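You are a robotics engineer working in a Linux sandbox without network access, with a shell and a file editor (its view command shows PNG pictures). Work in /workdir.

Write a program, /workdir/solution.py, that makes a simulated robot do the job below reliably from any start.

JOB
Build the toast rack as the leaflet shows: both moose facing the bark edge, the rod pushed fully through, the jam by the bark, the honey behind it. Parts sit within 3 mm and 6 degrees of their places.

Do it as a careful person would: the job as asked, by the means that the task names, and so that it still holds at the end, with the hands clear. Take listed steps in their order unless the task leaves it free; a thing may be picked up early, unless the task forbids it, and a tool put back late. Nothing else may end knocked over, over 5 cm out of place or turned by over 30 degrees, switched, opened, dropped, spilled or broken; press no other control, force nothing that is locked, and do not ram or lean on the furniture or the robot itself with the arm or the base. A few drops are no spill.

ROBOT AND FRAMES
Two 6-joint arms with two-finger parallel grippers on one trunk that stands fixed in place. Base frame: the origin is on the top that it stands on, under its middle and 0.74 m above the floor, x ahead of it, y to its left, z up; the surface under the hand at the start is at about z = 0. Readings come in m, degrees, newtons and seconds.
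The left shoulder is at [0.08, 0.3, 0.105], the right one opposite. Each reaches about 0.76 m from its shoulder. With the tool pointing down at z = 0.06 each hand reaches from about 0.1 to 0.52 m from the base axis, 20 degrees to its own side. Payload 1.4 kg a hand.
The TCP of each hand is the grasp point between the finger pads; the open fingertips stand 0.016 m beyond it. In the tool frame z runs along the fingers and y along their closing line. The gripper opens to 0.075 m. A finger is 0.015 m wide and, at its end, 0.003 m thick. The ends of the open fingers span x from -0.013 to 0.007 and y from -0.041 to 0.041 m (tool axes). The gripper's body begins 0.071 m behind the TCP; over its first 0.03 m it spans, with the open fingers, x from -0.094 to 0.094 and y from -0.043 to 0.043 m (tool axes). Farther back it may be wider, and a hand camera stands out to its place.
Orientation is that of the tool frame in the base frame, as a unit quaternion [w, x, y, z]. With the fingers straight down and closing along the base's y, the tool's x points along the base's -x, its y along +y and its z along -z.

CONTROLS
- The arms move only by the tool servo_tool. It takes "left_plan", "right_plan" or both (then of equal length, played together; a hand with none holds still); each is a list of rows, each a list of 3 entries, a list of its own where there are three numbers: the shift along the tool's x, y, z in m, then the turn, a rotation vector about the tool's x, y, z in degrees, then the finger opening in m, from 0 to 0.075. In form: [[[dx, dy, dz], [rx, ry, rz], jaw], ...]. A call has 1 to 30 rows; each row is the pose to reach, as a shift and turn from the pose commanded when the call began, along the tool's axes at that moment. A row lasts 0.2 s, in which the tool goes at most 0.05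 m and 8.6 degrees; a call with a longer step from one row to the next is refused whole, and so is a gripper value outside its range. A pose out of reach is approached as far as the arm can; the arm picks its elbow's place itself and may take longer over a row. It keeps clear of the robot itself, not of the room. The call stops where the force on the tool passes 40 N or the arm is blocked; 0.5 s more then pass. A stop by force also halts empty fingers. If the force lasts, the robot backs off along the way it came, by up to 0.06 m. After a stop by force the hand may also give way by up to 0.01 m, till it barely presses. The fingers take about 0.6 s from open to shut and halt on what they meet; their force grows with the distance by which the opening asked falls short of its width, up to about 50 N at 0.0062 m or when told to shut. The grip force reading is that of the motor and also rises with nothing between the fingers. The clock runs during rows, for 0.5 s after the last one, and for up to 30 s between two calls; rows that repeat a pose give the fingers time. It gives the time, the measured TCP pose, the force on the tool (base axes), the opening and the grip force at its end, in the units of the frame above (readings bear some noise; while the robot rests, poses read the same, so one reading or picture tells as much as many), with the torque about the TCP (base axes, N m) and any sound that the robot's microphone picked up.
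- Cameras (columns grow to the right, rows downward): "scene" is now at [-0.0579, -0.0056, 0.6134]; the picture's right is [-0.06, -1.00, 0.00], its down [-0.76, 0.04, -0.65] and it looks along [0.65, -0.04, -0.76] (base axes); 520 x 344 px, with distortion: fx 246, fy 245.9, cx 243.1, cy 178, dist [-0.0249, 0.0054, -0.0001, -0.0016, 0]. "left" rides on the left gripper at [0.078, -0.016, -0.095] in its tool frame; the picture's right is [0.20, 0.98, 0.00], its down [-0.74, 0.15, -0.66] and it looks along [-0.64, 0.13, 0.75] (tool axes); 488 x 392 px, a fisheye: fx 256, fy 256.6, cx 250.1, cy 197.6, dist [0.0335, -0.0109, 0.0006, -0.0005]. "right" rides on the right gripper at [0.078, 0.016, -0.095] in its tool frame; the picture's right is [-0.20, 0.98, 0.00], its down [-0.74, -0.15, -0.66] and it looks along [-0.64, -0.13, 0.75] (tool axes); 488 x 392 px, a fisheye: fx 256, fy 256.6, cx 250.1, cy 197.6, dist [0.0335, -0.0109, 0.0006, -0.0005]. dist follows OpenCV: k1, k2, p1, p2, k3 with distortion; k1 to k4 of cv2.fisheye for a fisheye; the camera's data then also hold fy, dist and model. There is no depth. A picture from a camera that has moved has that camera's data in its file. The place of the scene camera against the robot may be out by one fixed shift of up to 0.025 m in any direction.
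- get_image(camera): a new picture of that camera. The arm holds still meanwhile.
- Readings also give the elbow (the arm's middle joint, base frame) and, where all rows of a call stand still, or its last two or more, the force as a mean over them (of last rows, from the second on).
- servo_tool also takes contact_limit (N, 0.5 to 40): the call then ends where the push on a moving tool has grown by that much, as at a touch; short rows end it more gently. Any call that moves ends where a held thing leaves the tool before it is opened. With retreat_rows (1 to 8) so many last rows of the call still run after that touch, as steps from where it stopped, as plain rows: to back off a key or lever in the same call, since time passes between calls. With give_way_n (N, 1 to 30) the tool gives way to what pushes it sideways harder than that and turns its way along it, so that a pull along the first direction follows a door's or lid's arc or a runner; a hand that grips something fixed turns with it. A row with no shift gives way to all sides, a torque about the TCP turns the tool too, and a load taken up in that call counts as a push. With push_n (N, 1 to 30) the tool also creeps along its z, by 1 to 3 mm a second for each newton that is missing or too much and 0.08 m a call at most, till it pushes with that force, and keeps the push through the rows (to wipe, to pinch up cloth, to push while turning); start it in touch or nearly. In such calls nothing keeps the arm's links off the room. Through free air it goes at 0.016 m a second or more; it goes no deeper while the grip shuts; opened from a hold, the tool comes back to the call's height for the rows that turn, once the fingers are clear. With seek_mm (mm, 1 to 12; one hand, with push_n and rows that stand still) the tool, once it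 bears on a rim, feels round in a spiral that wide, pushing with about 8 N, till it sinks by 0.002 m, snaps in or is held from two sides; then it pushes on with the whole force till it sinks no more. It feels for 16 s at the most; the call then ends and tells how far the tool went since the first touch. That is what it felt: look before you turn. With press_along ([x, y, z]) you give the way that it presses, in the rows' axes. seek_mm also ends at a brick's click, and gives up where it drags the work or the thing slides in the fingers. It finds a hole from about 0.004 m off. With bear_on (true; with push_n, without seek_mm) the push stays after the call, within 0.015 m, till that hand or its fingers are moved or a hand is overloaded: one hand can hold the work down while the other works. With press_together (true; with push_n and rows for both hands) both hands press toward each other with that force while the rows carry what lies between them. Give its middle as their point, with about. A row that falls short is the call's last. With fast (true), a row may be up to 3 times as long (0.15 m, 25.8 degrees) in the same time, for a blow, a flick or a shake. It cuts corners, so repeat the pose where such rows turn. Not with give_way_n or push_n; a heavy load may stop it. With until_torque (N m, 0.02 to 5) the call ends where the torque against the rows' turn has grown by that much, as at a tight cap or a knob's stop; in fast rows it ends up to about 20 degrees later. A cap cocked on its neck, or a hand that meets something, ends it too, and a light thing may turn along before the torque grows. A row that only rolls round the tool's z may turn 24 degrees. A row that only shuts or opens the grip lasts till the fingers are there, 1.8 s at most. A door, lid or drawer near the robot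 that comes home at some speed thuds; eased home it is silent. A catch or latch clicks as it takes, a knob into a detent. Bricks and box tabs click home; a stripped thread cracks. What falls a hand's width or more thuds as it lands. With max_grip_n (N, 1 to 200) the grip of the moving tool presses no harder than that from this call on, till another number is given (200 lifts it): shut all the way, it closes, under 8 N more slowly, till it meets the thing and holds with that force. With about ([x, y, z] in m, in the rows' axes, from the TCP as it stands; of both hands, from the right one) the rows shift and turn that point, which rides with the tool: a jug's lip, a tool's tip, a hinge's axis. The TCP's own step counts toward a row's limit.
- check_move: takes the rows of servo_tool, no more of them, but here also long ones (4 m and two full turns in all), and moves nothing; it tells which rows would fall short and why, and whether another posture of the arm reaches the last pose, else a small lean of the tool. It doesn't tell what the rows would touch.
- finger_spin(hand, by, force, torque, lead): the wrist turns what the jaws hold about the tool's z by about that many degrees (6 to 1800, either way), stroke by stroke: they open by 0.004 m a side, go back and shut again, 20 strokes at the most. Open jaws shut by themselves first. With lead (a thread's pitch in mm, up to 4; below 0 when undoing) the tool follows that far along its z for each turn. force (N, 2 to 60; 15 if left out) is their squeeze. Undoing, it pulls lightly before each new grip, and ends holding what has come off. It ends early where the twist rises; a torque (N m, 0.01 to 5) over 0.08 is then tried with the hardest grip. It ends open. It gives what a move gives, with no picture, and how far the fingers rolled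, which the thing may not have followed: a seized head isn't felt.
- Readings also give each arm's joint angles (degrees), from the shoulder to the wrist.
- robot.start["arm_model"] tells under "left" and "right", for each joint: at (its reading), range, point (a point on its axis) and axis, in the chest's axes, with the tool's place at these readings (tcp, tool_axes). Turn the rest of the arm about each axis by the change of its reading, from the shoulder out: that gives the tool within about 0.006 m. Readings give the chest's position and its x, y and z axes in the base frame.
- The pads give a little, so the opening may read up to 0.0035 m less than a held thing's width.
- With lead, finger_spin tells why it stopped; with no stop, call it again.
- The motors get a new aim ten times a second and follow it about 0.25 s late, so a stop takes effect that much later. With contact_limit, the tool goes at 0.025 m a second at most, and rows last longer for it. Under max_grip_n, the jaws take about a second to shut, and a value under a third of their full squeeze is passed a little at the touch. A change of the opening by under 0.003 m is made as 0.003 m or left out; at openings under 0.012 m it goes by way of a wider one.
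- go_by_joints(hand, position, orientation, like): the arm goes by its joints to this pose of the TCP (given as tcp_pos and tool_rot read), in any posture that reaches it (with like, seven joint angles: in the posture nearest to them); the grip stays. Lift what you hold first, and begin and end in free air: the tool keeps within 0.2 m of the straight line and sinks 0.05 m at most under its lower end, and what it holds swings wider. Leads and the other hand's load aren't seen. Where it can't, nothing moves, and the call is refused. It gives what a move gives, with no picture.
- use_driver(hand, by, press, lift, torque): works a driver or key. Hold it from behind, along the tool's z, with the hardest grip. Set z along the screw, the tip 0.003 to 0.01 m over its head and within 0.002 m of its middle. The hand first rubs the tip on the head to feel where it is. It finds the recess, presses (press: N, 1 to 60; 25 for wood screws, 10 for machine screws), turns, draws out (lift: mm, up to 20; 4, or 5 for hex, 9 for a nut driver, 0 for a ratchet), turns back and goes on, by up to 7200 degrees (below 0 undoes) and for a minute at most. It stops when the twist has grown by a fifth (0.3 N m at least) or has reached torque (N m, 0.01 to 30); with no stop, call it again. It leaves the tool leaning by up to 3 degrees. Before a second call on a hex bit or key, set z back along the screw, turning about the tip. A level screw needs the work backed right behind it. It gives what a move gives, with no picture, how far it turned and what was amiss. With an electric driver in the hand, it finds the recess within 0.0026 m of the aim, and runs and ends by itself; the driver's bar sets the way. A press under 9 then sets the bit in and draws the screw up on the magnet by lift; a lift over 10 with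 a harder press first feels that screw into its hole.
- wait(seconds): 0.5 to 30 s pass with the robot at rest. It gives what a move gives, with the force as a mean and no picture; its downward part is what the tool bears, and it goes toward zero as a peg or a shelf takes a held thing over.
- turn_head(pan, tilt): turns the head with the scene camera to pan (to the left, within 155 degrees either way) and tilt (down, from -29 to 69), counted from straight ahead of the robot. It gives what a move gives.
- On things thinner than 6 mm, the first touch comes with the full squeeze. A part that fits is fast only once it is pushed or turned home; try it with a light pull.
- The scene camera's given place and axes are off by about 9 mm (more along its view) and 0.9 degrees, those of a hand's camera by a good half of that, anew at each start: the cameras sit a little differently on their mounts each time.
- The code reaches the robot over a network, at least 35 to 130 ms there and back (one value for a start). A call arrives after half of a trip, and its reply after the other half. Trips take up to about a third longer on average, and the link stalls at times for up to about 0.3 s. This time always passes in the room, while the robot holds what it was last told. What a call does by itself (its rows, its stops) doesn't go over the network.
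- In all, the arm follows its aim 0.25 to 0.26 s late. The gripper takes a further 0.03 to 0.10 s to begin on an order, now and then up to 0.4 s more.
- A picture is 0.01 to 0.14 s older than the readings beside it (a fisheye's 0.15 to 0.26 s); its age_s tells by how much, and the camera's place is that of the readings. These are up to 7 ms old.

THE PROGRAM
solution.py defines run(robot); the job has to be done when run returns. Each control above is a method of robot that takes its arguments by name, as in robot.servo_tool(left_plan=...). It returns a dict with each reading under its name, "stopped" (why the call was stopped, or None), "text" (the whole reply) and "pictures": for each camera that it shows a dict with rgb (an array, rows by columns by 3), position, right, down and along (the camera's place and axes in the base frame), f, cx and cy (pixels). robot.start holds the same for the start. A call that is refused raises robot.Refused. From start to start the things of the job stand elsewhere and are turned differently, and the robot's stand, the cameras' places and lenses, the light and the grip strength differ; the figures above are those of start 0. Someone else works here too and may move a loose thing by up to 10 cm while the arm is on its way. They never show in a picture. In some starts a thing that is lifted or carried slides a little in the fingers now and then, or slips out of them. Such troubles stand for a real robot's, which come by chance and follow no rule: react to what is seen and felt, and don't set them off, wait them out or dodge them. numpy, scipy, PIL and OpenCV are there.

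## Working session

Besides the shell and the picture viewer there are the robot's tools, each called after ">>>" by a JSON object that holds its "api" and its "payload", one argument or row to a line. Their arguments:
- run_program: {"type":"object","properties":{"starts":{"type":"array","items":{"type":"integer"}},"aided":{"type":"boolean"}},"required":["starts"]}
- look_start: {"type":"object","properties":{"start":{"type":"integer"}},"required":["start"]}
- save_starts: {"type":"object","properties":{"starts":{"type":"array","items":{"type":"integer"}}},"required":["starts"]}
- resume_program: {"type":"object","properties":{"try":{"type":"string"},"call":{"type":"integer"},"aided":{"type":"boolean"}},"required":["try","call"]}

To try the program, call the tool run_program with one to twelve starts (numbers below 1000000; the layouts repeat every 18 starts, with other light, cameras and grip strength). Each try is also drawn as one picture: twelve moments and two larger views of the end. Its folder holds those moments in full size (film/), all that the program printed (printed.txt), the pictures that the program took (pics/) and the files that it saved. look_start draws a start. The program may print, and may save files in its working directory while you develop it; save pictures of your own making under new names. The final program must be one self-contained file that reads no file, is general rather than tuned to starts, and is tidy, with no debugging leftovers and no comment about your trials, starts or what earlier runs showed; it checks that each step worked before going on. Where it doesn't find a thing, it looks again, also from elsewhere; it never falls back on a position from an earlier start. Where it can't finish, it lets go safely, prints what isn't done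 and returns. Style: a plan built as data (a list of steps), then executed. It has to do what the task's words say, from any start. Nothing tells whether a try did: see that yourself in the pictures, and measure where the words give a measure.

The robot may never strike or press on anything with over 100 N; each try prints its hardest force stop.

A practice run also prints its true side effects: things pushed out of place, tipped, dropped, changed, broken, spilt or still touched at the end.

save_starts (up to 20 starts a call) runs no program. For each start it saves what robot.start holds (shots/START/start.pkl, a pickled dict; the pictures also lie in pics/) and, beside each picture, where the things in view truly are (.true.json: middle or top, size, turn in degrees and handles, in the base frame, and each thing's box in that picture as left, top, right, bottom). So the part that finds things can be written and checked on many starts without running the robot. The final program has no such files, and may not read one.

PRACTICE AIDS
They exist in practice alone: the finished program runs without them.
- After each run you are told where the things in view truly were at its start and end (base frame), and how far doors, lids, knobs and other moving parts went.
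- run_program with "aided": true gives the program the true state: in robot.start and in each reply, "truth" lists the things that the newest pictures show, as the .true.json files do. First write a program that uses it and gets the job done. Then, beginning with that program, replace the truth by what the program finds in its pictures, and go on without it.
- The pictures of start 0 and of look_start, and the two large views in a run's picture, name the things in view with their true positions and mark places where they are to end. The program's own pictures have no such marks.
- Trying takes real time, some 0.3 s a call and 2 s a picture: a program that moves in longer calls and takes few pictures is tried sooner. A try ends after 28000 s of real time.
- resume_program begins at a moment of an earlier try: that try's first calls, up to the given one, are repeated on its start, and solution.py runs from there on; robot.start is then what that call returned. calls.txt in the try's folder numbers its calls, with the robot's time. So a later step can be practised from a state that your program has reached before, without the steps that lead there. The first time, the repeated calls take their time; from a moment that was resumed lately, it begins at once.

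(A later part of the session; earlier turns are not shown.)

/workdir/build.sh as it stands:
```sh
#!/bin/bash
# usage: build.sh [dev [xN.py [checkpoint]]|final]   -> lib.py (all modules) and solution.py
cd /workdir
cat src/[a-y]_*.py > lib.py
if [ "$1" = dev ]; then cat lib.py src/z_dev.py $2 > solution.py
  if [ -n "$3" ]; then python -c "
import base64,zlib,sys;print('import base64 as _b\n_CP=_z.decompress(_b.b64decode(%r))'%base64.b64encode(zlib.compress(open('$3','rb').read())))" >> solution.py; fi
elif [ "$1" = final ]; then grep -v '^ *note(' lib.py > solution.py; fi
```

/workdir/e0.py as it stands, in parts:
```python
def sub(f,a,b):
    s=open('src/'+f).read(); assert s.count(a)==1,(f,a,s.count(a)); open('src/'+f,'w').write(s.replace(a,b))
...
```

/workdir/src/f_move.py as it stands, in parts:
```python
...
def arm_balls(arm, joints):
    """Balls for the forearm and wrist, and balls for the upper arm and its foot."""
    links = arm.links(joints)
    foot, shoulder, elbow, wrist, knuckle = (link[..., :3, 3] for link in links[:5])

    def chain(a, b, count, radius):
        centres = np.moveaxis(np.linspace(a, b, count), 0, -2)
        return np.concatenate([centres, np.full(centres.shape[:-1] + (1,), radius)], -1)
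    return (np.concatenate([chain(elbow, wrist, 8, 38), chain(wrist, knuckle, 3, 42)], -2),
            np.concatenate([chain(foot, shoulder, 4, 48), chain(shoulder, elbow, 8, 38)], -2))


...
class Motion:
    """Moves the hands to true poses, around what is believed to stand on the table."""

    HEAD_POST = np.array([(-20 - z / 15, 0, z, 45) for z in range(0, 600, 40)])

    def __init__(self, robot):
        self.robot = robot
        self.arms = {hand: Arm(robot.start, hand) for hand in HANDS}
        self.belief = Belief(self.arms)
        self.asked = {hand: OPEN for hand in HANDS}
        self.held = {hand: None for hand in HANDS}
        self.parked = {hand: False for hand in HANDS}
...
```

View /workdir/start0/pics/000_scene.png

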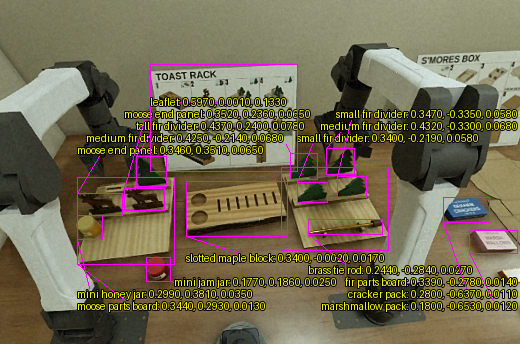

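```bash
cd /workdir; cat src/i_grips.py
```

```text
# ---------------------------------------------------------------- choosing grips

# Tool poses in a thing's frame, how well each is liked, the thing's width between the fingers, their opening as they come,
# and how far they may sink onto what is below.
Grips = namedtuple("Grips", "poses likes width gap sink", defaults=(0.0,))

# The turns that leave a thing as it looks, the grips that set it into its place, and others that can pick it up.
Kind = namedtuple("Kind", "turns usual spare")


def edge_grips(x, z, across, width, liking):
    """Grips across two edges of a panel that lies or leans, with the fingertips just past its far face."""
    face, side, lean = combinations((90, -90), (0, 180), range(-45, 61, 10))
    tips = turn("y", lean) @ shift(1, 0, -14)
    tips = shift(z=THICKNESS / 2 + 1.5 - apply(tips, FINGER)[..., 2].max(1)) @ tips
    poses = shift(x, 0, z) @ turn("x", face) @ turn("z", across * np.sign(face) + side) @ tips
    return Grips(poses, liking * (1 - np.abs(lean - 15) / 80) * (1 - z / 150), width, min(width + 16, OPEN - 2), 5.5)


def opposed_edges(shape):
    """Lines across a panel at whose ends the pads bear squarely: middle, direction, length, and how safe the hold is."""
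    rim, lines = along(shape.polygon, 1.0)[0], []
    for angle in range(0, 180, 10):
        axes = turn("z", angle)[:2, :2]
        u, v = (rim @ axes).T
        for offset in np.arange(v.min() + 5, v.max() - 5, 2.0):
            core, pad = u[np.abs(v - offset) < 2.5], u[np.abs(v - offset) < 9]
            slant = max(pad.max() - core.max(), core.min() - pad.min())
            middle = axes @ ((pad.max() + pad.min()) / 2, offset)
            if slant < 2.5 and np.ptp(pad) < 62:
                inward = np.clip(-shape.section.distance(*middle) / 4, 0.05, 1)
                lines.append((*middle, angle - 90, np.ptp(pad), inward * (1 - slant / 4 - abs(np.sin(np.radians(2 * angle))) / 4)))
    kept = []
    for line in sorted(lines, key=lambda line: -line[4]):
        if all(norm(np.subtract(line, other)[:3] / (9, 9, 15)) > 1 for other in kept):
            kept.append(line)
    return kept


def panel_kind(shape):
    top = shape.corners[:, 2].max()
    if shape is MOOSE:
        turns, sides, spots = [0], (0, 180), [(0, 49), (-18, 56), (-22, 67)]
    else:
        turns, sides, spots = [0, 180], (0,), [(0, z) for z in np.arange(46, top - 7, 6)]
    x, z, side, tilt = combinations(spots, sides, range(-20, 75, 5))
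    poses = shift(x, 0, z) @ turn("z", side) @ turn("y", -tilt) @ DOWN
    usual = Grips(poses, 1 - np.abs(tilt - 25) / 250 - (z + np.abs(x)) / 400, THICKNESS, 32.0)
    x, z, side, tilt = combinations(range(-33, 34, 11), (-6, 7, 16, *range(49 if shape is MOOSE else 29, 100, 10)), sides, range(0, 360, 20))
    poses = shift(x, 0, z) @ turn("z", side) @ turn("y", -tilt) @ DOWN @ shift(z=-8)
    inside, behind = shape.section.distance(*apply(poses, [(0, 0, 8), (0, 0, -16)]).T[::2])
    keep = (inside < -4.5) & (behind > 0)
    faces = Grips(poses[keep], 1 - z[keep] / 150, THICKNESS, 32.0)
    edges = [edge_grips(*line) for line in opposed_edges(shape)]
    return Kind(turn("z", turns), usual, [faces, faces._replace(likes=faces.likes / 2, gap=18.0), *edges])


def rod_grips(spots, leans, *sizes):
    z, depth, side, lean = combinations(spots, (0, 180), leans)
    poses = shift(z=z) @ turn("y", 90 - lean) @ turn("z", side) @ shift(z=depth - 16)
    return Grips(poses, 1 - np.abs(lean - 15) / 200 - np.abs(depth - 10) / 15 - np.abs(z - 70) / 200 * (z > 0), *sizes)


def jar_grips(heights, tilts, gap, liking=1.0):
    height, tilt = combinations(heights, tilts)
    likes = 1 - np.abs((tilt + 90) % 180 - 90) / 200 - np.abs(height) / 100
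    return Grips(shift(z=height) @ turn("y", tilt) @ DOWN, likes * liking, 42.6, gap)


AROUND = turn("z", np.arange(0, 360, 10.0))
KINDS = {shape: panel_kind(shape) for shape in (MOOSE, SMALL_FIR, MEDIUM_FIR, TALL_FIR)}
KINDS[ROD] = Kind(AROUND, rod_grips([(-11, 10), (-11, 5)], range(0, 45, 5), 18.0, 44.0),
                  [rod_grips([(z, 4) for z in (45, 75, 105, 135)], range(-30, 31, 15), 7.6, gap, 4.0) for gap in (30.0, 20.0, 15.0)])
END_GRIPS = Grips(turn("x", 90) @ turn("z", [0, 180]) @ shift(z=-6), np.full(2, 0.2), JAR_HEIGHT, 66.0)
KINDS |= {jar: Kind(AROUND, jar_grips((20, 12, 4), range(-60, 61, 15), 68.6),
                    [jar_grips((-18, -10), range(105, 256, 15), 68.6), jar_grips((-14, 0, 14), range(0, 360, 15), 54.0, 0.3), END_GRIPS])
          for jar in JARS.values()}


def best_of(merits):
    return np.unravel_index(merits.argmax(), merits.shape)


class Planner(Handler):
    """Finds grips that take a thing to its goal: at once, by way of a free seat, or from hand to hand."""

    def rate(self, name, poses, grips, gap):
        """The margins at all of a thing's poses, for each hand, each turn of the thing that looks the same, and each grip."""
        turns = KINDS[PARTS[name]].turns
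        around = (turns[:, None] @ grips.poses).reshape(-1, 4, 4)
        margins = [np.min([self.margins(hand, name, pose, around, gap, grips.sink) for pose in poses], 0) for hand in HANDS]
        return np.reshape(margins, (len(HANDS), len(turns), -1))

    def free_seats(self, name):
        """Where a thing can wait for another grip: a panel in an empty seat, a jar on the table between the arms."""
        shape, but = PARTS[name], [*self.held.values(), name]
        if name in JARS:
            seats = [Place(None, shift(x, y, JAR_HEIGHT / 2)) for x in (150, 200) for y in (-40, 20, 80)]
            return [seat for seat in seats if self.belief.distance(apply(shift(z=9) @ seat.local, shape.cloud), but).min() > 8]
        seats = [Place(board, seat @ turn("z", flip)) for board in PACKING for seat in SEATS for flip in (0, 180)[:1 + (shape is MOOSE)]]
        return [seat for seat in seats if self.belief.distance(apply(self.pose_at(seat), shape.cloud), [*PACKING, *self.held.values()]).min() > 5]

    def prospects(self, name, goals, taking):
        """The places to go to first, and for each of them, each hand, turn and usual grip, how well that leads to the goals."""
        usual = KINDS[PARTS[name]].usual
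        places, worth = goals[:1], [self.rate(name, [*map(self.pose_at, goals)], usual, leaving_gap(usual.width))]
        if (taking * worth[0].max(1)).max() < 0.3 and name != "rod":
            places += self.free_seats(name)
            seats = [self.rate(name, [self.pose_at(seat)], usual, usual.gap) for seat in places[1:]]
            for _ in range(2):
                onward = np.max(worth, (0, 2))
                worth[1:] = [0.3 * margins * (margins.max(1) * onward).max() for margins in seats]
        return places, np.array(worth) * usual.likes

    def usual_grip(self, name, choice, places, worth):
        """The usual grip of a choice of hand, turn and number, with the best place for it."""
        (hand, first, number), (turns, usual, _) = choice, KINDS[PARTS[name]]
        which, last = best_of(worth[:, hand, :, number])
        place = Place(places[which].parent, places[which].local @ turns[last] @ inv(turns[first]))
        return Grip(HANDS[hand], turns[first] @ usual.poses[number], usual.width, usual.gap, place)

    def choose_grip(self, name, goals):
        """The best grip to pick a thing up with, and its merit; one without a place is only good for passing the thing on."""
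        (turns, usual, spare), here = KINDS[PARTS[name]], [self.belief.pose(name)]
        taking = self.rate(name, here, usual, usual.gap)
        places, worth = self.prospects(name, goals, taking.max(1))
        merits = taking * worth.max((0, 2))[:, None]
        best = merits.max(), self.usual_grip(name, best_of(merits), places, worth)
        if best[0] < 0.02:
            onward = 0.01 + 0.02 * worth.max((0, 2, 3))[::-1, None, None]
            for grips in (usual, *spare):
                merits = self.rate(name, here, grips, grips.gap) * grips.likes * onward
                hand, first, number = best_of(merits)
                grip = Grip(HANDS[hand], turns[first] @ grips.poses[number], grips.width, grips.gap)
                best = max(best, (merits.max(), grip), key=lambda entry: entry[0])
        return best

    def choose_handover(self, name, goals):
        """A pose for the hand that holds a thing and a grip for the other, a usual one if there is room for it; or None."""
        turns, usual, spare = KINDS[PARTS[name]]
        taker = 1 - HANDS.index(self.holder(name))
        places, worth = self.prospects(name, goals, np.eye(2)[taker, :, None])
        for grips, merits in ((usual, worth[:, taker].max((0, 1))), (spare[0], spare[0].likes), (usual, usual.likes)):
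            around = (turns[:, None] @ grips.poses).reshape(-1, 4, 4)
            found = self.meeting(name, around, np.tile(merits, len(turns)), grips.width, grips.gap)
            if found:
                grip = Grip(HANDS[taker], around[found[1]], grips.width, grips.gap)
                if merits is not grips.likes:
                    grip = self.usual_grip(name, (taker, *divmod(found[1], len(merits))), places, worth)
                return found[0], grip
        return None

    def meeting(self, name, grips, merits, width, gap):
        """A pose for the hand that holds a thing at which the other reaches one of the grips, and that grip's number."""
        giver, local = self.holder(name), self.belief.things[name].local
        taker = other_hand(giver)
        mine, theirs = hand_balls(giver, leaving_gap(self.gap[giver]))[::2], hand_balls(taker, gap)[::2]
        own = (PARTS[name].distance(apply(grips, theirs[:, :3])) - theirs[:, 3]).min(1)
        theirs = np.r_[theirs, hand_balls(taker, width)[1::2]]
        apart = np.array([gap_between(mine, np.c_[apply(local @ grip, theirs[:, :3]), theirs[:, 3]]) for grip in grips])
        merits = merits * np.clip((apart - 15) / 15, 0, 1) * (own > 2)
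        if merits.max() <= 0:
            return None
        poses = frame(Rotation.random(30000, self.rng).as_matrix(), self.rng.uniform((220, -200, 150), (420, 200, 330), (30000, 3)))
        poses = poses[self.leeway(giver, self.arms[giver].joints(poses @ inv(local))) > 8].repeat(20, 0)
        numbers = self.rng.choice(len(grips), len(poses), p=merits ** 2 / (merits ** 2).sum())
        tools = {giver: poses @ inv(local), taker: poses @ grips[numbers]}
        ends = {hand: [self.arms[hand].joints(tools[hand] @ shift(z=-back)) for back in (0, 50)] for hand in HANDS}
        leeway = np.min([self.leeway(hand, joints) for hand in HANDS for joints in ends[hand]], 0)
        scores = np.minimum(leeway, 20) / 20 * merits[numbers] / merits.max() - poses[:, 2, 3] / 1000
        for k in [k for k in np.argsort(-scores)[:300] if leeway[k] > 6]:
            giving, taking = (np.array([joints[k] for joints in ends[hand]]) for hand in (giver, taker))
            if self.clearance(giver, giving).min() > 20 and self.clearance(taker, taking, gap, [name], giving[:1]).min() > 5:
                return tools[giver][k], numbers[k]
        return None

    def fetch(self, name, goals, grip=None):
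        """Gets a thing into a hand with a grip that suits its goals, and gives that grip."""
        for hand in HANDS:
            if self.held[hand] not in (None, name):
                self.put_down(hand)
                self.find_parts()
        for _ in range(8):
            hand = self.holder(name)
            if not hand:
                merit, grip = (1, grip) if grip else self.choose_grip(name, goals)
                note("take", name, merit, grip.hand, grip.pose[:3, 3], grip.pose[:3, 2], grip.width, grip.place and grip.place.parent)
                if merit <= 0:
                    self.lose(name)
                    raise Trouble(f"no grip picks the {name} up")
                self.take(name, grip)
            elif not self.grip.place:
                if self.misgrips:
                    self.check_hold(hand)
                handover = self.choose_handover(name, goals)
                note("pass", handover and (handover[0][:3, 3], handover[1].pose[:3, 3], handover[1].pose[:3, 2], handover[1].place and handover[1].place.parent))
                if handover:
                    self.hand_over(name, *handover)
                else:
                    self.put_down(hand)
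            elif self.grip.place.parent in PACKING:
                self.insert(hand, self.grip.place)
            elif not self.grip.place.parent:
                self.put_down(hand, self.grip.place)
            else:
                return self.grip
            self.find_parts()
            grip = None
        raise Trouble(f"the {name} did not come into a fitting grip")
```

```bash
cd /workdir; cat src/j_build.py src/k_run.py
```

```text
# ---------------------------------------------------------------- building

class Builder(Planner):
    """Does the steps of the leaflet; a step that is done already is passed over."""

    def standing_in(self, slot):
        return [name for name, shape in PARTS.items() if shape is LINE_UP[slot] and self.stands(name, Place("block", SLOTS[slot]))]

    def fit_panel(self, slot):
        """Sets a panel into a slot, counted from the wells; of two alike it takes the one in hand, a fallen one, or the farther one."""
        if self.standing_in(slot):
            return
        goals, fitted = [Place("block", SLOTS[slot])], sum(map(self.standing_in, range(len(SLOTS))), [])
        loose = [name for name, shape in PARTS.items() if shape is LINE_UP[slot] and name not in fitted]
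        loose.sort(key=lambda name: (self.belief.things[name].parent in PACKING, -norm(self.offset(name, Place("block", SLOTS[3]))[:3])))
        name, grip = next(filter(self.holder, loose), None), None
        if not name:
            options = [(name, *self.choose_grip(name, goals)) for name in loose]
            name, merit, grip = max(options, key=lambda option: min(option[1], 0.35) + (option[1] > 0 and not self.belief.things[option[0]].parent))
            grip = grip if merit > 0 else None
        grip = self.fetch(name, goals, grip)
        self.insert(grip.hand, grip.place)

    def fit_jar(self, name):
        if not self.stands(name, well_of(name)):
            grip = self.fetch(name, [well_of(name)])
            self.insert(grip.hand, grip.place)

    def rod_depth(self):
        return self.offset("rod", rod_at(0))[2]

    def rod_in_holes(self):
        """Tells whether the rod lies in the line of the holes, with its point past the first."""
        ends = apply(inv(self.pose_at(ROD_HOME)) @ self.belief.pose("rod"), [(0, 0, 0), (0, 0, ROD_LENGTH)])
        return self.rod_depth() > 0 and norm(ends[:, :2], axis=1).max() < 5

    def thread_rod(self):
        """Takes the rod by its knob and feeds it through the holes until the panels carry it."""
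        if self.rod_in_holes() and not self.holder("rod"):
            return
        belief, grip = self.belief, self.fetch("rod", [rod_at(-15), rod_at(115)])
        hand, other, roll = grip.hand, other_hand(grip.hand), inv(rod_at(-15).local) @ grip.place.local
        aim = lambda depth: self.pose_at(rod_at(depth)) @ roll
        tool = lambda depth: self.carrying(hand, aim(depth))
        ends = self.standing_in(len(SLOTS) - 1) + self.standing_in(0)
        rack = ["block", ends[0]]
        for insist in (True, False):
            self.make_way(hand)
            self.travel(hand, self.way_out(hand, tool(-25)))
            self.doubt_hold(hand, 2)
            self.look(hand, "rod")
            self.slide(hand, tool(-20), speed=40)
            target, yaw = aim(ROD_LENGTH - 40)[:3, 3], yaw_of(belief.pose("block"))
            self.stroke, seen = self.arms[hand].joints(np.array([tool(-5)])), []
            for slant in ((5, 30), (32, 48), (65, 85)):
                for _ in self.views(other, target, 1, distance=(180, 330), slant=slant, heading=(yaw - 55, yaw + 30)):
                    seen += self.look(other, *rack, "rod")
            self.stroke = []
            note("helper", seen)
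            if not insist or "rod" in seen and set(rack) & set(seen):
                break
            self.expect("block")
            self.check_hold(hand)
        for _ in range(4):
            self.slide(hand, tool(-6), speed=20, contact_limit=10)
            self.look(other, *rack, "rod")
            miss = to_twist(inv(aim(ROD_LENGTH - 6)) @ belief.pose("rod") @ shift(z=ROD_LENGTH))
            note("rod", miss * (1, 1, 1, 57.3, 57.3, 57.3))
            if within(miss, (1.2, 1.2, 4), (0.8, 0.8, 10)):
                break
        for depth in (20, 50, 82, 115):
            self.make_way(hand)
            self.slide(hand, tool(depth), speed=20, contact_limit=10)
            self.look(hand, "block")
            note("rod", depth, self.rod_depth(), self.reply[hand + "_ft_force"])
            shoved = aim(0)[:3, 2] @ self.reply[hand + "_ft_force"] < -3.5 and not all(map(self.confirm, ends))
            if shoved or self.rod_depth() < depth - 6:
                self.missing.update(self.standing_in(len(SLOTS) - 1 - int(np.clip(round(self.rod_depth() / PITCH), 0, 4))))
                self.missing.update(["block", *ends] * shoved)
                self.make_way(hand)
                self.slide(hand, tool(-20), speed=30)
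                self.doubt_hold(hand, 3)
                belief.loosen("block", 2 * JOLT)
                raise Trouble("the rod caught on a panel")
        self.make_way(hand)
        belief.put("rod", "block", rod_at(self.rod_depth()).local, spread((0.7, 0.7, 2), (0.7, 0.7, 0.1)))
        self.release(hand)
        seen = self.look(hand, "rod")
        note("left", seen, self.offset("rod", ROD_HOME) * (1, 1, 1, 57.3, 57.3, 57.3))
        if not seen:
            self.locate("rod")
        if not self.rod_in_holes():
            raise Trouble("the rod missed the holes")

    def push_rod(self):
        """Pushes the knob home with shut fingers, and measures from the side what is left."""
        belief, tips, extra = self.belief, hand_balls("left", 0), 6.0
        side, lean = combinations((0, 90, 180, 270), range(5, 55, 5))
        poses = turn("y", 90 - lean) @ turn("z", side) @ shift(z=-12)
        points = apply(poses, tips[tips[:, 3] == 0, :3])
        lead = np.where(norm(points[..., :2], axis=-1) < 9, points[..., 2], -99).max(1)
        pushes = Grips(shift(z=-KNOB_LENGTH - lead - 8) @ poses, 1 - np.abs(lean - 30) / 200, 0.0, 0.0)
        for _ in range(4):
            if self.rod_depth() > ROD_LENGTH - 1.6:
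                return
            merits = self.rate("rod", [self.pose_at(rod_at(depth)) for depth in (self.rod_depth(), ROD_LENGTH + 8)], pushes, 0.0) * pushes.likes
            if merits.max() <= 0:
                raise Trouble("no hand reaches the knob")
            which, roll, number = best_of(merits)
            hand, tool = HANDS[which], lambda depth: self.pose_at(rod_at(depth)) @ AROUND[roll] @ pushes.poses[number]
            self.make_way(hand)
            self.travel(hand, self.way_out(hand, tool(self.rod_depth()), 0.0), 0.0)
            self.look(hand, "block", "rod")
            self.slide(hand, tool(self.rod_depth()), speed=40)
            self.look(hand, "block")
            self.slide(hand, tool(self.rod_depth() + 4), tool(ROD_LENGTH + 8 + extra), speed=20, contact_limit=10)
            note("push", extra, to_twist(inv(tool(ROD_LENGTH + 8)) @ belief.pose(hand))[:3] @ pushes.poses[number, :3, :3].T)
            self.slide(hand, tool(ROD_LENGTH - 8), speed=40)
            self.withdraw(hand)
            belief.loosen("block", JOLT)
            belief.put("rod", "block", ROD_HOME.local, spread((0.7, 0.7, 4), (0.5, 0.5, 0.1)))
            yaw, seen = yaw_of(belief.pose("block")), []
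            for _ in self.views(hand, self.pose_at(ROD_HOME)[:3, 3], 2, distance=(130, 260), slant=(20, 70), heading=(yaw, yaw + 45)):
                seen += self.look(hand, "block", "rod")
                note("pushed", seen, self.offset("rod", ROD_HOME) * (1, 1, 1, 57.3, 57.3, 57.3))
            if "rod" not in seen:
                self.expect("rod")
            belief.things["rod"].local = belief.things["rod"].local @ shift(z=min(ROD_LENGTH - self.rod_depth(), 0))
            extra += np.clip(ROD_LENGTH - self.rod_depth() - 0.6, 0, 2.5)
        if self.rod_depth() < ROD_LENGTH - 2.5:
            raise Trouble("the rod stands out")

    def inspect(self):
        """Looks the finished rack over from several sides."""
        target, seen = self.belief.middle("block") + (0, 0, 40), []
        for name in PARTS:
            self.belief.loosen(name, spread(0.7, (1, 1, 0.5)))
        for hand in HANDS:
            for _ in self.views(hand, target, 2, distance=(200, 340), slant=(25, 65)):
                seen += self.snap(hand, "block", *PARTS)
        note("inspect", {name: seen.count(name) for name in PARTS})
        for name in PARTS:
            if name not in seen and PARTS[name] not in LINE_UP[1:-1]:
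                self.expect(name)
        if not (all(map(self.standing_in, range(len(SLOTS)))) and all(self.stands(name, well_of(name)) for name in JARS)
                and self.stands("rod", ROD_HOME)):
            raise Trouble("a part is off its place")

    def clear_hands(self):
        for hand in HANDS:
            if not self.parked[hand]:
                self.withdraw(hand)
                self.stand_by(hand)

    def recover(self, trouble):
        """Draws both hands out of any tight spot after a step has failed, and gives up a grip that led nowhere."""
        self.stroke = []
        for hand in self.calibrated:
            with suppress(NoWay):
                self.withdraw(hand)
        if self.grip and isinstance(trouble, NoWay):
            self.grip = self.grip._replace(place=None)
            for hand in (*HANDS, HANDS[0]):
                with suppress(NoWay):
                    self.stand_by(hand)

    def give_up(self):
        """Sets down whatever is held and takes the hands away."""
        for hand in HANDS * 3:
            with suppress(Trouble, self.robot.Refused):
                if self.held[hand]:
                    self.put_down(hand)
        with suppress(Trouble, self.robot.Refused):
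            self.clear_hands()


# ---------------------------------------------------------------- the plan

Step = namedtuple("Step", "words action arguments")

PLAN = [
    Step("find the block", Builder.prepare, ()),
    Step("find the parts", Builder.find_parts, ()),
    Step("set a moose into slot 1, facing the bark", Builder.fit_panel, (0,)),
    Step("set a small fir into slot 2", Builder.fit_panel, (1,)),
    Step("set a small fir into slot 6", Builder.fit_panel, (5,)),
    Step("set a medium fir into slot 3", Builder.fit_panel, (2,)),
    Step("set a medium fir into slot 5", Builder.fit_panel, (4,)),
    Step("set the tall fir into slot 4", Builder.fit_panel, (3,)),
    Step("set a moose into slot 7, facing the bark", Builder.fit_panel, (6,)),
    Step("thread the rod through the panels", Builder.thread_rod, ()),
    Step("push the rod home", Builder.push_rod, ()),
    Step("set the jam into the well by the bark", Builder.fit_jar, ("jam",)),
    Step("set the honey into the well behind it", Builder.fit_jar, ("honey",)),
    Step("look the rack over", Builder.inspect, ()),
    Step("take the hands away", Builder.clear_hands, ()),
]

# The work is given up after so many setbacks in all, or of one kind.
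SETBACKS, REPEATS = 18, 6


def run(robot):
    """Works through the plan, and through it again after each setback."""
    builder, reached, setback, counts = Builder(robot), 0, None, Counter()
    while sum(counts.values()) < SETBACKS and counts[str(setback)] < REPEATS:
        try:
            if setback:
                builder.recover(setback)
            for number, step in enumerate(PLAN):
                reached = number if number > 1 or reached < 2 else reached
                step.action(builder, *step.arguments)
            print("The toast rack is built.")
            return
        except (Trouble, robot.Refused, LookupError, ValueError) as trouble:
            setback = trouble
            counts[str(trouble)] += 1
            print(f"Setback at '{PLAN[reached].words}': {trouble}")
    builder.give_up()
    print("Not done:", "; ".join(step.words for step in PLAN[reached:]))
```

```bash
cd /workdir; cat src/h_hold.py; cat t8.py
```

```text
# ---------------------------------------------------------------- taking and leaving

UP = np.array([0.0, 0.0, 1.0])
LIFT, SEATED = 22.0, 7.0

# How far a push may have shifted the block or a board.
JOLT = spread((1, 1, 0), (0, 0, 0.4))

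# The tries at a slot or well: whether a tab leads with one corner, and how far across its slot it is moved.
TRIES = [(False, 0), (False, 0), (True, 0), (True, 0), (True, 0.9), (True, -0.9), (False, 0), (True, 1.8), (True, -1.8)]

# How a tab that has one corner in its slot is brought upright: the corner's depth, its way past the slot's end, and the tilt.
UPRIGHTING = [(4.5, 3, 10), (8.5, 3, 10), (10, 2.5, 5), (12, 1.5, 0), (TAB_DEPTH + 2, 0, 0)]

# A hand's pose in a thing's frame, the thing's width, the opening of the coming fingers, and the place that the grip leads to.
Grip = namedtuple("Grip", "hand pose width gap place", defaults=(None,))


def leaving_gap(width):
    return width + 7


def between_pads(gap):
    """Points that the shutting fingers pass."""
    return np.array([(x, y, z) for x, z in ((2, 13), (-6, 9), (4, 0), (-16, 0), (-8, -15), (-30, -15)) for y in np.arange(-gap / 2, gap / 2 + 1, 4)])


class Handler(Finder):
    """Takes things up, passes them from hand to hand, sets them into their places and lets them go."""

    def __init__(self, robot):
        super().__init__(robot)
        self.grip, self.misgrips = None, deque(maxlen=6)

    def holder(self, name):
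        return next((hand for hand in HANDS if self.held[hand] == name), None)

    def margins(self, hand, name, pose, grips, gap, sink=0.0):
        """How well each grip suits a thing at a pose, from 1 for roomy to 0 for not at all; the fingers may sink onto what is below."""
        arm, tools = self.arms[hand], pose @ grips @ shift(z=-sink)
        joints, balls = arm.joints(tools), hand_balls(hand, gap)
        parked = self.arms[other_hand(hand)].joints(self.parking(other_hand(hand)))
        margins = (np.minimum(self.leeway(hand, joints), self.leeway(hand, arm.joints(shift(z=LIFT) @ tools))) - 2.5) / 10
        usable = np.flatnonzero(margins > 0)
        for some in (usable[k:k + 300] for k in range(0, len(usable), 300)):
            own = PARTS[name].distance(apply(grips[some], balls[:, :3])) - balls[:, 3]
            room = np.minimum(self.clearance(hand, joints[some], gap, but=[name], stances=[parked]), own[:, balls[:, 3] > 0].min(1))
            free = (own.min(1) > 1) & (self.belief.distance(apply(tools[some], between_pads(gap)), [name]).min(1) > 0)
            margins[some] = np.minimum(margins[some], np.where(free, (room - 1.5) / 6, 0))
        for tool in self.misgrips:
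            margins *= 1 - 0.97 * np.exp(-norm(to_twist(inv(tool) @ tools) / spread(15, 25), axis=1) ** 4)
        return np.clip(margins, 0, 1) * (1 - np.abs(tools[:, 2, 1]) / 4 - (1 + tools[:, 2, 2]) / 10)

    def room_at(self, hand, pose):
        """Tells whether a hand has room to bring what it holds to a pose, and to let it go."""
        name = self.held[hand]
        return self.margins(hand, name, pose, inv(self.belief.things[name].local)[None], leaving_gap(self.grip.width))[0] > 0

    def way_out(self, hand, tool, gap=None, room=18.0):
        """The pose, up or back from a tight spot and if need be leaning, at which the hand has room to travel."""
        arm, lengths, best = self.arms[hand], np.arange(0, 130, 5.0), (-np.inf, tool)
        for way, lean in product((UP, unit(UP - tool[:3, 2]), -tool[:3, 2], unit(-tool[:3, 2] * (1, 1, 0.3))), (0, -0.2, 0.2)):
            tools = frame(origin=way * lengths[:, None]) @ tool @ turn("y", lean * lengths)
            joints = arm.joints(tools)
            count = np.cumprod(self.leeway(hand, joints) > 0.5).sum()
            if count:
                rooms = self.clearance(hand, joints[:count], gap)
                least = np.minimum.accumulate(np.minimum(rooms, 7))
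                merits = np.minimum(rooms, room) + least - lengths[:count] / 60 + way[2] - 15 * abs(lean)
                merits[least < min(rooms[0], 4) - 2.5] = -np.inf
                best = max(best, (merits.max(), tools[merits.argmax()]), key=lambda entry: entry[0])
        return best[1]

    def withdraw(self, hand):
        self.slide(hand, self.way_out(hand, self.belief.pose(hand)), speed=50)

    def expect(self, name):
        """Looks for a thing from elsewhere after it did not show, and gives the step up if it has moved."""
        if not self.locate(name):
            raise Trouble(f"the {name} was not where it had been")

    def off_grip(self, name, grip):
        """The twist from a grip on a thing to where its hand is."""
        return to_twist(inv(self.belief.pose(name) @ grip.pose) @ self.belief.pose(grip.hand))

    def reach(self, name, grip, insist):
        """Brings the open fingers around a thing by eye; if it insists on seeing the thing and does not, it backs off."""
        belief, hand, gap = self.belief, grip.hand, grip.gap
        self.make_way(hand)
        self.travel(hand, self.way_out(hand, belief.pose(name) @ grip.pose, gap), gap)
        seen = self.look(hand, name)
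        note("before", seen)
        for _ in range(3):
            if insist and not seen:
                self.withdraw(hand)
                return False
            self.slide(hand, belief.pose(name) @ grip.pose, speed=25, contact_limit=15)
            seen = self.look(hand, name)
            note("at", seen, self.off_grip(name, grip) * (1, 1, 1, 57.3, 57.3, 57.3))
            if (seen or not insist) and within(self.off_grip(name, grip), (3, 1.5, 3), 1.5):
                break
        return True

    def grasp(self, name, grip):
        """Shuts the fingers on a thing, which then rides on the hand; a grip that fails is avoided at the next try."""
        belief, hand = self.belief, grip.hand
        self.misgrips.append(belief.pose(name) @ grip.pose)
        if not self.reach(name, grip, insist=not self.holder(name)):
            self.expect(name)
            self.reach(name, grip, insist=False)
        if norm(self.off_grip(name, grip)[:3]) < 9:
            self.set_gap(hand, 0.0)
        note("shut", self.gap[hand])
        if not grip.width - 5 < self.gap[hand] < grip.width + 3:
            self.set_gap(hand, grip.gap)
            self.missing |= {name} - set(self.held.values())
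            raise Trouble(f"the fingers missed the {name}")
        self.misgrips.clear()
        tool = grip.pose @ from_twist(self.off_grip(name, grip) * (1, 0, 1, 0, 1, 0))
        belief.put(name, hand, inv(tool), spread((0.7, 0.25, 0.7), (0.3, 0.7, 0.3)), about=tool)
        self.held[hand], self.grip = name, grip

    def take(self, name, grip):
        """Grips a thing and lifts it out of its place."""
        axis, loose = self.belief.pose(name)[:3, 2], not self.belief.things[name].parent
        self.grasp(name, grip)
        self.slide(grip.hand, frame(origin=(axis if axis[2] > 0.9 else UP) * LIFT) @ self.belief.pose(grip.hand), speed=25)
        if loose:
            self.withdraw(grip.hand)

    def hand_over(self, name, meeting, grip):
        """Holds a thing out at the given pose of the tool, for the other hand to take."""
        giver = self.holder(name)
        self.make_way(giver)
        self.travel(giver, meeting)
        self.doubt_hold(giver, 3)
        self.look(giver, name)
        self.grasp(name, grip)
        self.release(giver)
        self.stand_by(giver)
        self.check_hold(grip.hand)

    def release(self, hand):
        """Opens the fingers a little and draws the hand away."""
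        self.held[hand] = None
        self.set_gap(hand, leaving_gap(self.gap[hand] + 0.8))
        self.withdraw(hand)

    def doubt_hold(self, hand, scale):
        """Allows that what a hand holds has slid or swung between the fingers."""
        name = self.held[hand]
        self.belief.loosen(name, scale * spread((1.0, 0.1, 1.0), (0.1, 1.5, 0.1)), inv(self.belief.things[name].local))

    def carrying(self, hand, pose):
        """The tool's pose when what it holds is at a pose."""
        return pose @ inv(self.belief.things[self.held[hand]].local)

    def come_over(self, hand, place):
        """Carries what is held to above a place, and looks at both; tells whether it saw what is held."""
        name = self.held[hand]
        for insist in (True, False):
            self.make_way(hand)
            self.travel(hand, self.way_out(hand, self.carrying(hand, self.pose_at(place) @ shift(z=LIFT))))
            self.doubt_hold(hand, 1)
            seen = self.look(hand, place.parent, name)
            note("way in", seen)
            if place.parent in seen or not insist:
                return name in seen
            self.expect(place.parent)

    def insert(self, hand, place):
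        """Lowers what is held into a slot or well, lets it go there, and makes sure that it stands."""
        belief, name = self.belief, self.held[hand]
        unsure = not self.come_over(hand, place)
        for attempt, (tilted, aside) in enumerate(TRIES):
            if unsure:
                self.check_hold(hand)
                self.come_over(hand, place)
            self.lower(hand, place, aside, corner=self.free_corner(hand, place, attempt) if tilted and name not in JARS else 0)
            if name in JARS and SEATED < self.offset(name, place)[2] < WELL_DEPTH + 3:
                self.seek(hand, -UP, 5)
            height = self.offset(name, place)[2]
            note("height", height)
            if height < SEATED:
                break
            self.slide(hand, shift(z=TAB_DEPTH + 10 - min(height, TAB_DEPTH)) @ belief.pose(hand), speed=25)
            belief.loosen(place.parent, JOLT / 2)
            unsure = attempt % 2 == 0 or height < TAB_DEPTH - 1
        else:
            self.grip = self.grip._replace(place=None)
            self.missing.add(place.parent)
            raise Trouble(f"the {name} did not go in")
        belief.put(name, place.parent, place.local, spread((0.5, 0.5, 2), (1.5, 1, 0.7)))
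        self.release(hand)
        seen = self.look(hand, name)
        note("placed", name, seen, self.offset(name, place) * (1, 1, 1, 57.3, 57.3, 57.3))
        if attempt or not seen or not self.stands(name, place):
            belief.put(name, place.parent, place.local, spread((0.5, 0.5, 2), (1.5, 1, 0.7)))
            self.locate(name)
        if not self.stands(name, place):
            raise Trouble(f"the {name} does not stand right")

    def stands(self, name, place):
        """Tells whether a thing is believed to be at a place, at any turn that looks the same; nothing can stand too deep."""
        if name not in self.belief.things or self.holder(name):
            return False
        offsets = to_twist(inv(self.pose_at(place) @ KINDS[PARTS[name]].turns) @ self.belief.pose(name))
        if name != "rod":
            offsets[:, 2] = np.maximum(offsets[:, 2], 0)
        return within(offsets, 3, (5, 5, 5.5)).any()

    def hold_up(self, hand):
        """Raises what a hand holds above all that stands near."""
        self.withdraw(hand)
        pose = self.belief.pose(hand)
        steps = self.rng.uniform((-70, -70, 190 - pose[2, 3], -40), (70, 70, 250 - pose[2, 3], 40), (300, 4))
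        steps = steps[np.argsort(norm(steps * (1, 1, 0, 2), axis=1))]
        self.travel_to_first(hand, shift(*steps[:, :3].T) @ pose @ turn("y", steps[:, 3]))

    def hold_out(self, hand):
        """Brings what a hand holds toward the middle, where the other hand can get all round it."""
        swing, out, up, lean = self.rng.uniform((10, 260, 190, 0), (45, 380, 260, 50), (300, 4)).T
        self.make_way(hand)
        self.travel_to_first(hand, self.from_base(hand, -swing, out, up, lean))

    def travel_to_first(self, hand, tools):
        """Goes to the first of many poses that has room."""
        joints = self.arms[hand].joints(tools)
        roomy = (k for k in np.flatnonzero(self.leeway(hand, joints) > 7) if self.clearance(hand, joints[[k]])[0] > 20)
        for k in islice(roomy, 5):
            with suppress(NoWay):
                return self.travel(hand, tools[k])

    def check_hold(self, hand):
        """Holds a thing up for the other camera to see how it sits in the fingers, and gives the grip up if it no longer serves."""
        belief, name, other = self.belief, self.held[hand], other_hand(hand)
        for present, count in ((self.hold_up, 2), (self.hold_out, 3), (self.hold_out, 3)):
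            present(hand)
            self.look(hand)
            across, pictures = belief.pose(hand)[:3, 1], []
            x, y, _ = across * np.sign(across @ (belief.middle(name) - self.arms[other].base))
            heading = np.degrees(np.arctan2(y, x))
            for _ in self.views(other, belief.middle(name), count, pictures, distance=(170, 320), slant=(45, 90), heading=(heading - 50, heading + 50)):
                self.look(other)
            found = len(pictures) > 1 and self.fit_best(name, pictures, held_guesses(belief, pictures, name))
            note("second opinion", found, len(pictures), to_twist(self.grip.pose @ belief.things[name].local) * (1, 1, 1, 57.3, 57.3, 57.3))
            if found:
                break
        self.make_way(hand)
        if self.grip.place and not within(self.off_grip(name, self.grip), 4, 4) and not self.room_at(hand, self.pose_at(self.grip.place)):
            self.grip = self.grip._replace(place=None)
            raise Trouble(f"the {name} has slid in the fingers")

    def put_down(self, hand, place=None):
        """Lowers what a hand holds onto the table, at a place or else turned any way on a free patch, and opens the fingers."""
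        belief, name = self.belief, self.held[hand]
        lowest = lambda: apply(belief.pose(name), PARTS[name].corners)[:, 2].min()
        self.make_way(hand)
        if place:
            self.travel(hand, self.carrying(hand, shift(z=LIFT) @ self.pose_at(place)))
        else:
            x, y, yaw = self.rng.uniform((120, -280, -180), (420, 400, 180), (2000, 3)).T
            patches = shift(x, y + belief.pose("block")[1, 3], LIFT + 3 - lowest()) @ turn("z", yaw)
            self.travel_to_first(hand, patches @ shift(*-belief.middle(name)[:2]) @ belief.pose(hand))
        self.slide(hand, shift(z=-lowest() - 2) @ belief.pose(hand), speed=25, contact_limit=8)
        belief.put(name, None, belief.pose(name), spread(3, 3))
        self.missing.add(name)
        self.release(hand)

    def free_corner(self, hand, place, attempt):
        """Which corner of a tab to lead with: each in turn, as far as there is room to tilt, and else none."""
        room = lambda corner: self.room_at(hand, self.pose_at(place) @ shift(z=10) @ turn("y", 10 * corner))
        return next((corner for corner in ((1, -1) if attempt % 2 else (-1, 1)) if room(corner)), 0)

    def lower(self, hand, place, aside, corner):
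        """Lines a foot up over its hole and lowers it until it bears: straight, or one corner first and then upright."""
        belief, name = self.belief, self.held[hand]
        foot = shift(corner * TAB_WIDTH / 2, 0, PARTS[name].corners[:, 2].min())
        tolerance = spread((1.0, 1.0, 2.5), (2.5, 2.5, 20)) if name in JARS else spread((1.5 if corner else 0.6, 0.5, 2.5), (1.2, 1.0, 0.7))

        def aim(depth, outward=-4.5, tilt=10.0):
            return self.pose_at(place) @ shift(corner * outward, aside, TAB_DEPTH - depth) @ foot @ turn("y", corner * tilt)

        tool = lambda *where: self.carrying(hand, aim(*where) @ inv(foot))
        miss = lambda depth: to_twist(inv(aim(depth)) @ belief.pose(name) @ foot)
        for _ in range(4):
            free = self.slide(hand, tool(-4), speed=40, contact_limit=20)
            self.look(hand, place.parent)
            note("hover", corner, aside, miss(-4) * (1, 1, 1, 57.3, 57.3, 57.3))
            if norm(miss(-4) / tolerance, np.inf) < 1 or not free and norm(miss(-4)[:3]) > 10:
                break
        if norm(miss(-4) / tolerance, np.inf) > 5:
            return
        self.slide(hand, tool(1), tool(4.5 if corner else TAB_DEPTH + 2), speed=12, contact_limit=8)
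        note("down", -miss(0)[2], self.reply[hand + "_ft_force"])
        if corner and miss(0)[2] < -2:
            self.slide(hand, *(tool(*where) for where in UPRIGHTING), speed=15, contact_limit=14)
            note("upright", self.offset(name, place) * (1, 1, 1, 57.3, 57.3, 57.3), self.reply[hand + "_ft_force"])
        if 2.5 < self.offset(name, place)[2] < TAB_DEPTH - 3:
            self.slide(hand, tool(TAB_DEPTH + 2, 0, 0), speed=12, contact_limit=8)
            note("onward", self.offset(name, place) * (1, 1, 1, 57.3, 57.3, 57.3), self.reply[hand + "_ft_force"])
"""offline whole job with a kinematic fake and perfect sight"""
from fake import *
import lib
NOTES=[]
lib.note=lambda *a:NOTES.append(a); lib.FORCE_CORNER=0
Belief.observe=lambda s,*a,**k:1.0
Motion.picture=lambda s,h:type('P',(),dict(hand=h,joints=dict(s.joints)))()
Finder.fit_best=lambda *a:True
def make(n):
    f=Fake(n); j=Builder(f); furnish(j,n); j.calibrated=set(HANDS); j.surveyed=set(HANDS); j.missing=set(); j.fence=j.belief.pose('leaflet')[:2,3]+(60,0)
    og=Handler.grasp
    W=j.W={h:0 for h in HANDS}; f.width=lambda h:W[h]/1000
    def grasp(name,grip): W[grip.hand]=grip.width-.7; og(j,name,grip)
    def release(hand): Handler.release(j,hand); W[hand]=0
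    j.grasp=grasp; j.release=release
    for h in HANDS: j.rise(h)
    return j
if __name__=='__main__':
  for n in map(int,sys.argv[1:]):
    t=time.process_time(); j=make(n); NOTES.clear()
    try:
        for step in PLAN:
            if step.arguments and step.arguments[0] in JARS and step.arguments[0] not in j.belief.things: continue
            if step.action is Builder.inspect and not JARS.keys()<=j.belief.things.keys(): continue
            step.action(j,*step.arguments)
    except Trouble as e: print('TROUBLE',step.words,e)
    print(n,f'cpu {time.process_time()-t:.0f} rows {j.robot.rows}',' '.join(f"{a[3][0]}{a[2]:.2f}"+('' if a[7]=='block' else '*' if a[7] else '!') for a in NOTES if a[0]=='take'),flush=True)
```

```bash
cd /workdir; cp -r src /tmp/src_before; python - <<'E'
from e0 import *
sub('src/f_move.py','chain(foot, shoulder, 4, 48)','chain(foot, shoulder, 4, 60)')
sub('src/f_move.py','HEAD_POST = np.array([(-20 - z / 15, 0, z, 45) for z in range(0, 600, 40)])','HEAD_POST = np.array([(0, 0, 10, 70)] + [(-20 - z / 15, 0, z, 45) for z in range(0, 600, 40)])')
E
cat e0.py; ./build.sh; diff -r src /tmp/src_before; (python t8.py 0 1 2 3 4 5 6 7 8 > t8a.new 2>&1 &  python t8.py 9 10 11 12 13 14 15 16 17 > t8b.new 2>&1; wait); cat t8a.new t8b.new; echo; cat t8a.out t8b.out | tail -20
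```

```text
def sub(f,a,b):
    s=open('src/'+f).read(); assert s.count(a)==1,(f,a,s.count(a)); open('src/'+f,'w').write(s.replace(a,b))
def between(f,a,b,new):
    s=open('src/'+f).read(); i=s.index(a); k=s.index(b,i) if b else len(s); open('src/'+f,'w').write(s[:i]+new+s[k:])
0 cpu 16 rows 1180 l1.00 r1.00 r1.00 r1.00 r1.00 l1.00 l1.00 r0.95 l0.80 l0.80
1 cpu 15 rows 1304 l1.00 l1.00 r1.00 r1.00 l1.00 l1.00 l1.00* r0.80 r0.56 l0.80 l0.80
2 cpu 14 rows 1317 l1.00 l1.00 l1.00 r1.00 l1.00 l1.00 l1.00* r0.77 r0.74 l0.80 l0.79
3 cpu 15 rows 1241 l1.00 l1.00 r1.00 r1.00 r1.00 l1.00* l0.78 l1.00 r0.74 l0.80 l0.80
4 cpu 15 rows 1283 l1.00 l1.00 r1.00 l1.00 l1.00 l1.00 l1.00* l0.80 r0.74 l0.80 l0.80
5 cpu 14 rows 1285 l1.00 l1.00 l1.00 r1.00 l1.00 l1.00 l1.00* r0.77 r0.74 l0.72 l0.80
6 cpu 14 rows 1230 l1.00 l1.00 r1.00 r1.00 r1.00 l1.00* l0.78 l1.00 r0.74 l0.80 l0.80
7 cpu 14 rows 1272 l1.00 l1.00 r1.00 r1.00 r1.00 l1.00 l1.00* r0.80 r0.74 l0.80 l0.80
8 cpu 15 rows 1065 l1.00 r1.00 r1.00 r1.00 r1.00 r1.00 l1.00 r0.91 l0.80
9 cpu 13 rows 1237 l1.00 l1.00 l1.00 l1.00 l1.00 l1.00 l1.00* r0.75 r0.74 l0.80 l0.80
10 cpu 18 rows 1204 l1.00 r1.00 r1.00 r1.00 r1.00 r1.00 l1.00 r0.95 l0.80 l0.80
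11 cpu 14 rows 1291 l1.00 l1.00 r1.00 r1.00 r1.00 l1.00 l1.00* r0.80 r0.74 l0.80 l0.80
12 cpu 14 rows 1333 l1.00 r1.00 r1.00 r1.00 r1.00 l1.00* l0.78 l1.00 r0.74 l0.80 l0.80
13 cpu 17 rows 1335 l1.00 r1.00 r1.00 r1.00 r1.00 r1.00 l1.00* r0.58 r0.91 l0.80 l0.80
14 cpu 16 rows 1208 l1.00 r1.00 r1.00 r1.00 r1.00 r1.00 l1.00 r0.95 l0.80 l0.80
15 cpu 16 rows 1260 l1.00 l1.00 r1.00 r1.00 r1.00 l1.00* l0.78 l1.00 r0.74 l0.80 l0.80
16 cpu 19 rows 1223 l1.00 r1.00 r1.00 r1.00 r1.00 r1.00 l1.00 r0.95 l0.80 l0.35
17 cpu 14 rows 1213 l1.00 r1.00 r1.00 r1.00 r1.00 r1.00 l1.00 r0.91 l0.80 l0.67

0 cpu 20 rows 1180 l1.00 r1.00 r1.00 r1.00 r1.00 l1.00 l1.00 r0.95 l0.80 l0.80
1 cpu 18 rows 1304 l1.00 l1.00 r1.00 r1.00 l1.00 l1.00 l1.00* r0.80 r0.56 l0.80 l0.80
3 cpu 18 rows 1241 l1.00 l1.00 r1.00 r1.00 r1.00 l1.00* l0.78 l1.00 r0.74 l0.80 l0.80
5 cpu 17 rows 1285 l1.00 l1.00 l1.00 r1.00 l1.00 l1.00 l1.00* r0.77 r0.74 l0.72 l0.80
10 cpu 22 rows 1204 l1.00 r1.00 r1.00 r1.00 r1.00 r1.00 l1.00 r0.95 l0.80 l0.80
13 cpu 21 rows 1335 l1.00 r1.00 r1.00 r1.00 r1.00 r1.00 l1.00* r0.58 r0.91 l0.80 l0.80
2 cpu 16 rows 1317 l1.00 l1.00 l1.00 r1.00 l1.00 l1.00 l1.00* r0.77 r0.74 l0.80 l0.79
12 cpu 17 rows 1333 l1.00 r1.00 r1.00 r1.00 r1.00 l1.00* l0.78 l1.00 r0.74 l0.80 l0.80
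16 cpu 22 rows 1223 l1.00 r1.00 r1.00 r1.00 r1.00 r1.00 l1.00 r0.95 l0.80 l0.35
9 cpu 16 rows 1237 l1.00 l1.00 l1.00 l1.00 l1.00 l1.00 l1.00* r0.75 r0.74 l0.80 l0.80Traceback (most recent call last):
  File "<stdin>", line 2, in <module>
  File "/workdir/e0.py", line 2, in sub
    s=open('src/'+f).read(); assert s.count(a)==1,(f,a,s.count(a)); open('src/'+f,'w').write(s.replace(a,b))
      ~~~~^^^^^^^^^^
FileNotFoundError: [Errno 2] No such file or directory: 'src/src/f_move.py'
```

```bash
cd /workdir; cp t8a.new t8a.base; cp t8b.new t8b.base; python - <<'E'
from e0 import *
sub('f_move.py','chain(foot, shoulder, 4, 48)','chain(foot, shoulder, 4, 60)')
sub('f_move.py','HEAD_POST = np.array([(-20 - z / 15, 0, z, 45) for z in range(0, 600, 40)])','HEAD_POST = np.array([(0, 0, 10, 70)] + [(-20 - z / 15, 0, z, 45) for z in range(0, 600, 40)])')
E
./build.sh; diff -r src /tmp/src_before; (python t8.py 0 1 2 3 4 5 6 7 8 > t8a.new 2>&1 &  python t8.py 9 10 11 12 13 14 15 16 17 > t8b.new 2>&1; wait); diff <(cat t8a.new t8b.new | sed 's/cpu [0-9]* //') <(cat t8a.base t8b.base| sed 's/cpu [0-9]* //')
```

```text
diff -r src/f_move.py /tmp/src_before/f_move.py
28c28
<             np.concatenate([chain(foot, shoulder, 4, 60), chain(shoulder, elbow, 8, 38)], -2))
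---
>             np.concatenate([chain(foot, shoulder, 4, 48), chain(shoulder, elbow, 8, 38)], -2))
49c49
<     HEAD_POST = np.array([(0, 0, 10, 70)] + [(-20 - z / 15, 0, z, 45) for z in range(0, 600, 40)])
---
>     HEAD_POST = np.array([(-20 - z / 15, 0, z, 45) for z in range(0, 600, 40)])
2,3c2,3
< 1 rows 1302 l1.00 l1.00 r1.00 r1.00 l1.00 l1.00 l1.00* r0.80 r0.22 l0.80 l0.80
< 2 rows 1319 l1.00 l1.00 l1.00 r1.00 l1.00 l1.00 l1.00* r0.77 r0.74 l0.80 l0.79
---
> 1 rows 1304 l1.00 l1.00 r1.00 r1.00 l1.00 l1.00 l1.00* r0.80 r0.56 l0.80 l0.80
> 2 rows 1317 l1.00 l1.00 l1.00 r1.00 l1.00 l1.00 l1.00* r0.77 r0.74 l0.80 l0.79
6,8c6,8
< 5 rows 1283 l1.00 l1.00 l1.00 r1.00 l1.00 l1.00 l1.00* r0.77 r0.74 l0.72 l0.80
< 6 rows 1249 l1.00 l1.00 r1.00 r1.00 r1.00 l1.00* l0.78 l1.00 r0.74 l0.80 l0.80
< 7 rows 1268 l1.00 l1.00 r1.00 r1.00 r1.00 l1.00 l1.00* r0.80 r0.74 l0.80 l0.80
---
> 5 rows 1285 l1.00 l1.00 l1.00 r1.00 l1.00 l1.00 l1.00* r0.77 r0.74 l0.72 l0.80
> 6 rows 1230 l1.00 l1.00 r1.00 r1.00 r1.00 l1.00* l0.78 l1.00 r0.74 l0.80 l0.80
> 7 rows 1272 l1.00 l1.00 r1.00 r1.00 r1.00 l1.00 l1.00* r0.80 r0.74 l0.80 l0.80
10,14c10,14
< 9 rows 1247 l1.00 l1.00 l1.00 l1.00 l1.00 l1.00 l1.00* r0.75 r0.74 l0.80 l0.80
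< 10 rows 1202 l1.00 r1.00 r1.00 r1.00 r1.00 r1.00 l1.00 r0.95 l0.68 l0.80
< 11 rows 1303 l1.00 l1.00 r1.00 r1.00 r1.00 l1.00 l1.00* r0.80 r0.74 l0.80 l0.80
< 12 rows 1331 l1.00 r1.00 r1.00 r1.00 r1.00 l1.00* l0.78 l1.00 r0.74 l0.80 l0.80
< 13 rows 1339 l1.00 r1.00 r1.00 r1.00 r1.00 r1.00 l1.00* r0.58 r0.91 l0.80 l0.80
---
> 9 rows 1237 l1.00 l1.00 l1.00 l1.00 l1.00 l1.00 l1.00* r0.75 r0.74 l0.80 l0.80
> 10 rows 1204 l1.00 r1.00 r1.00 r1.00 r1.00 r1.00 l1.00 r0.95 l0.80 l0.80
> 11 rows 1291 l1.00 l1.00 r1.00 r1.00 r1.00 l1.00 l1.00* r0.80 r0.74 l0.80 l0.80
> 12 rows 1333 l1.00 r1.00 r1.00 r1.00 r1.00 l1.00* l0.78 l1.00 r0.74 l0.80 l0.80
> 13 rows 1335 l1.00 r1.00 r1.00 r1.00 r1.00 r1.00 l1.00* r0.58 r0.91 l0.80 l0.80
16c16
< 15 rows 1270 l1.00 l1.00 r1.00 r1.00 r1.00 l1.00* l0.78 l1.00 r0.74 l0.80 l0.80
---
> 15 rows 1260 l1.00 l1.00 r1.00 r1.00 r1.00 l1.00* l0.78 l1.00 r0.74 l0.80 l0.80
18c18
< 17 rows 1217 l1.00 r1.00 r1.00 r1.00 r1.00 r1.00 l1.00 r0.91 l0.80 l0.67
---
> 17 rows 1213 l1.00 r1.00 r1.00 r1.00 r1.00 r1.00 l1.00 r0.91 l0.80 l0.67
```

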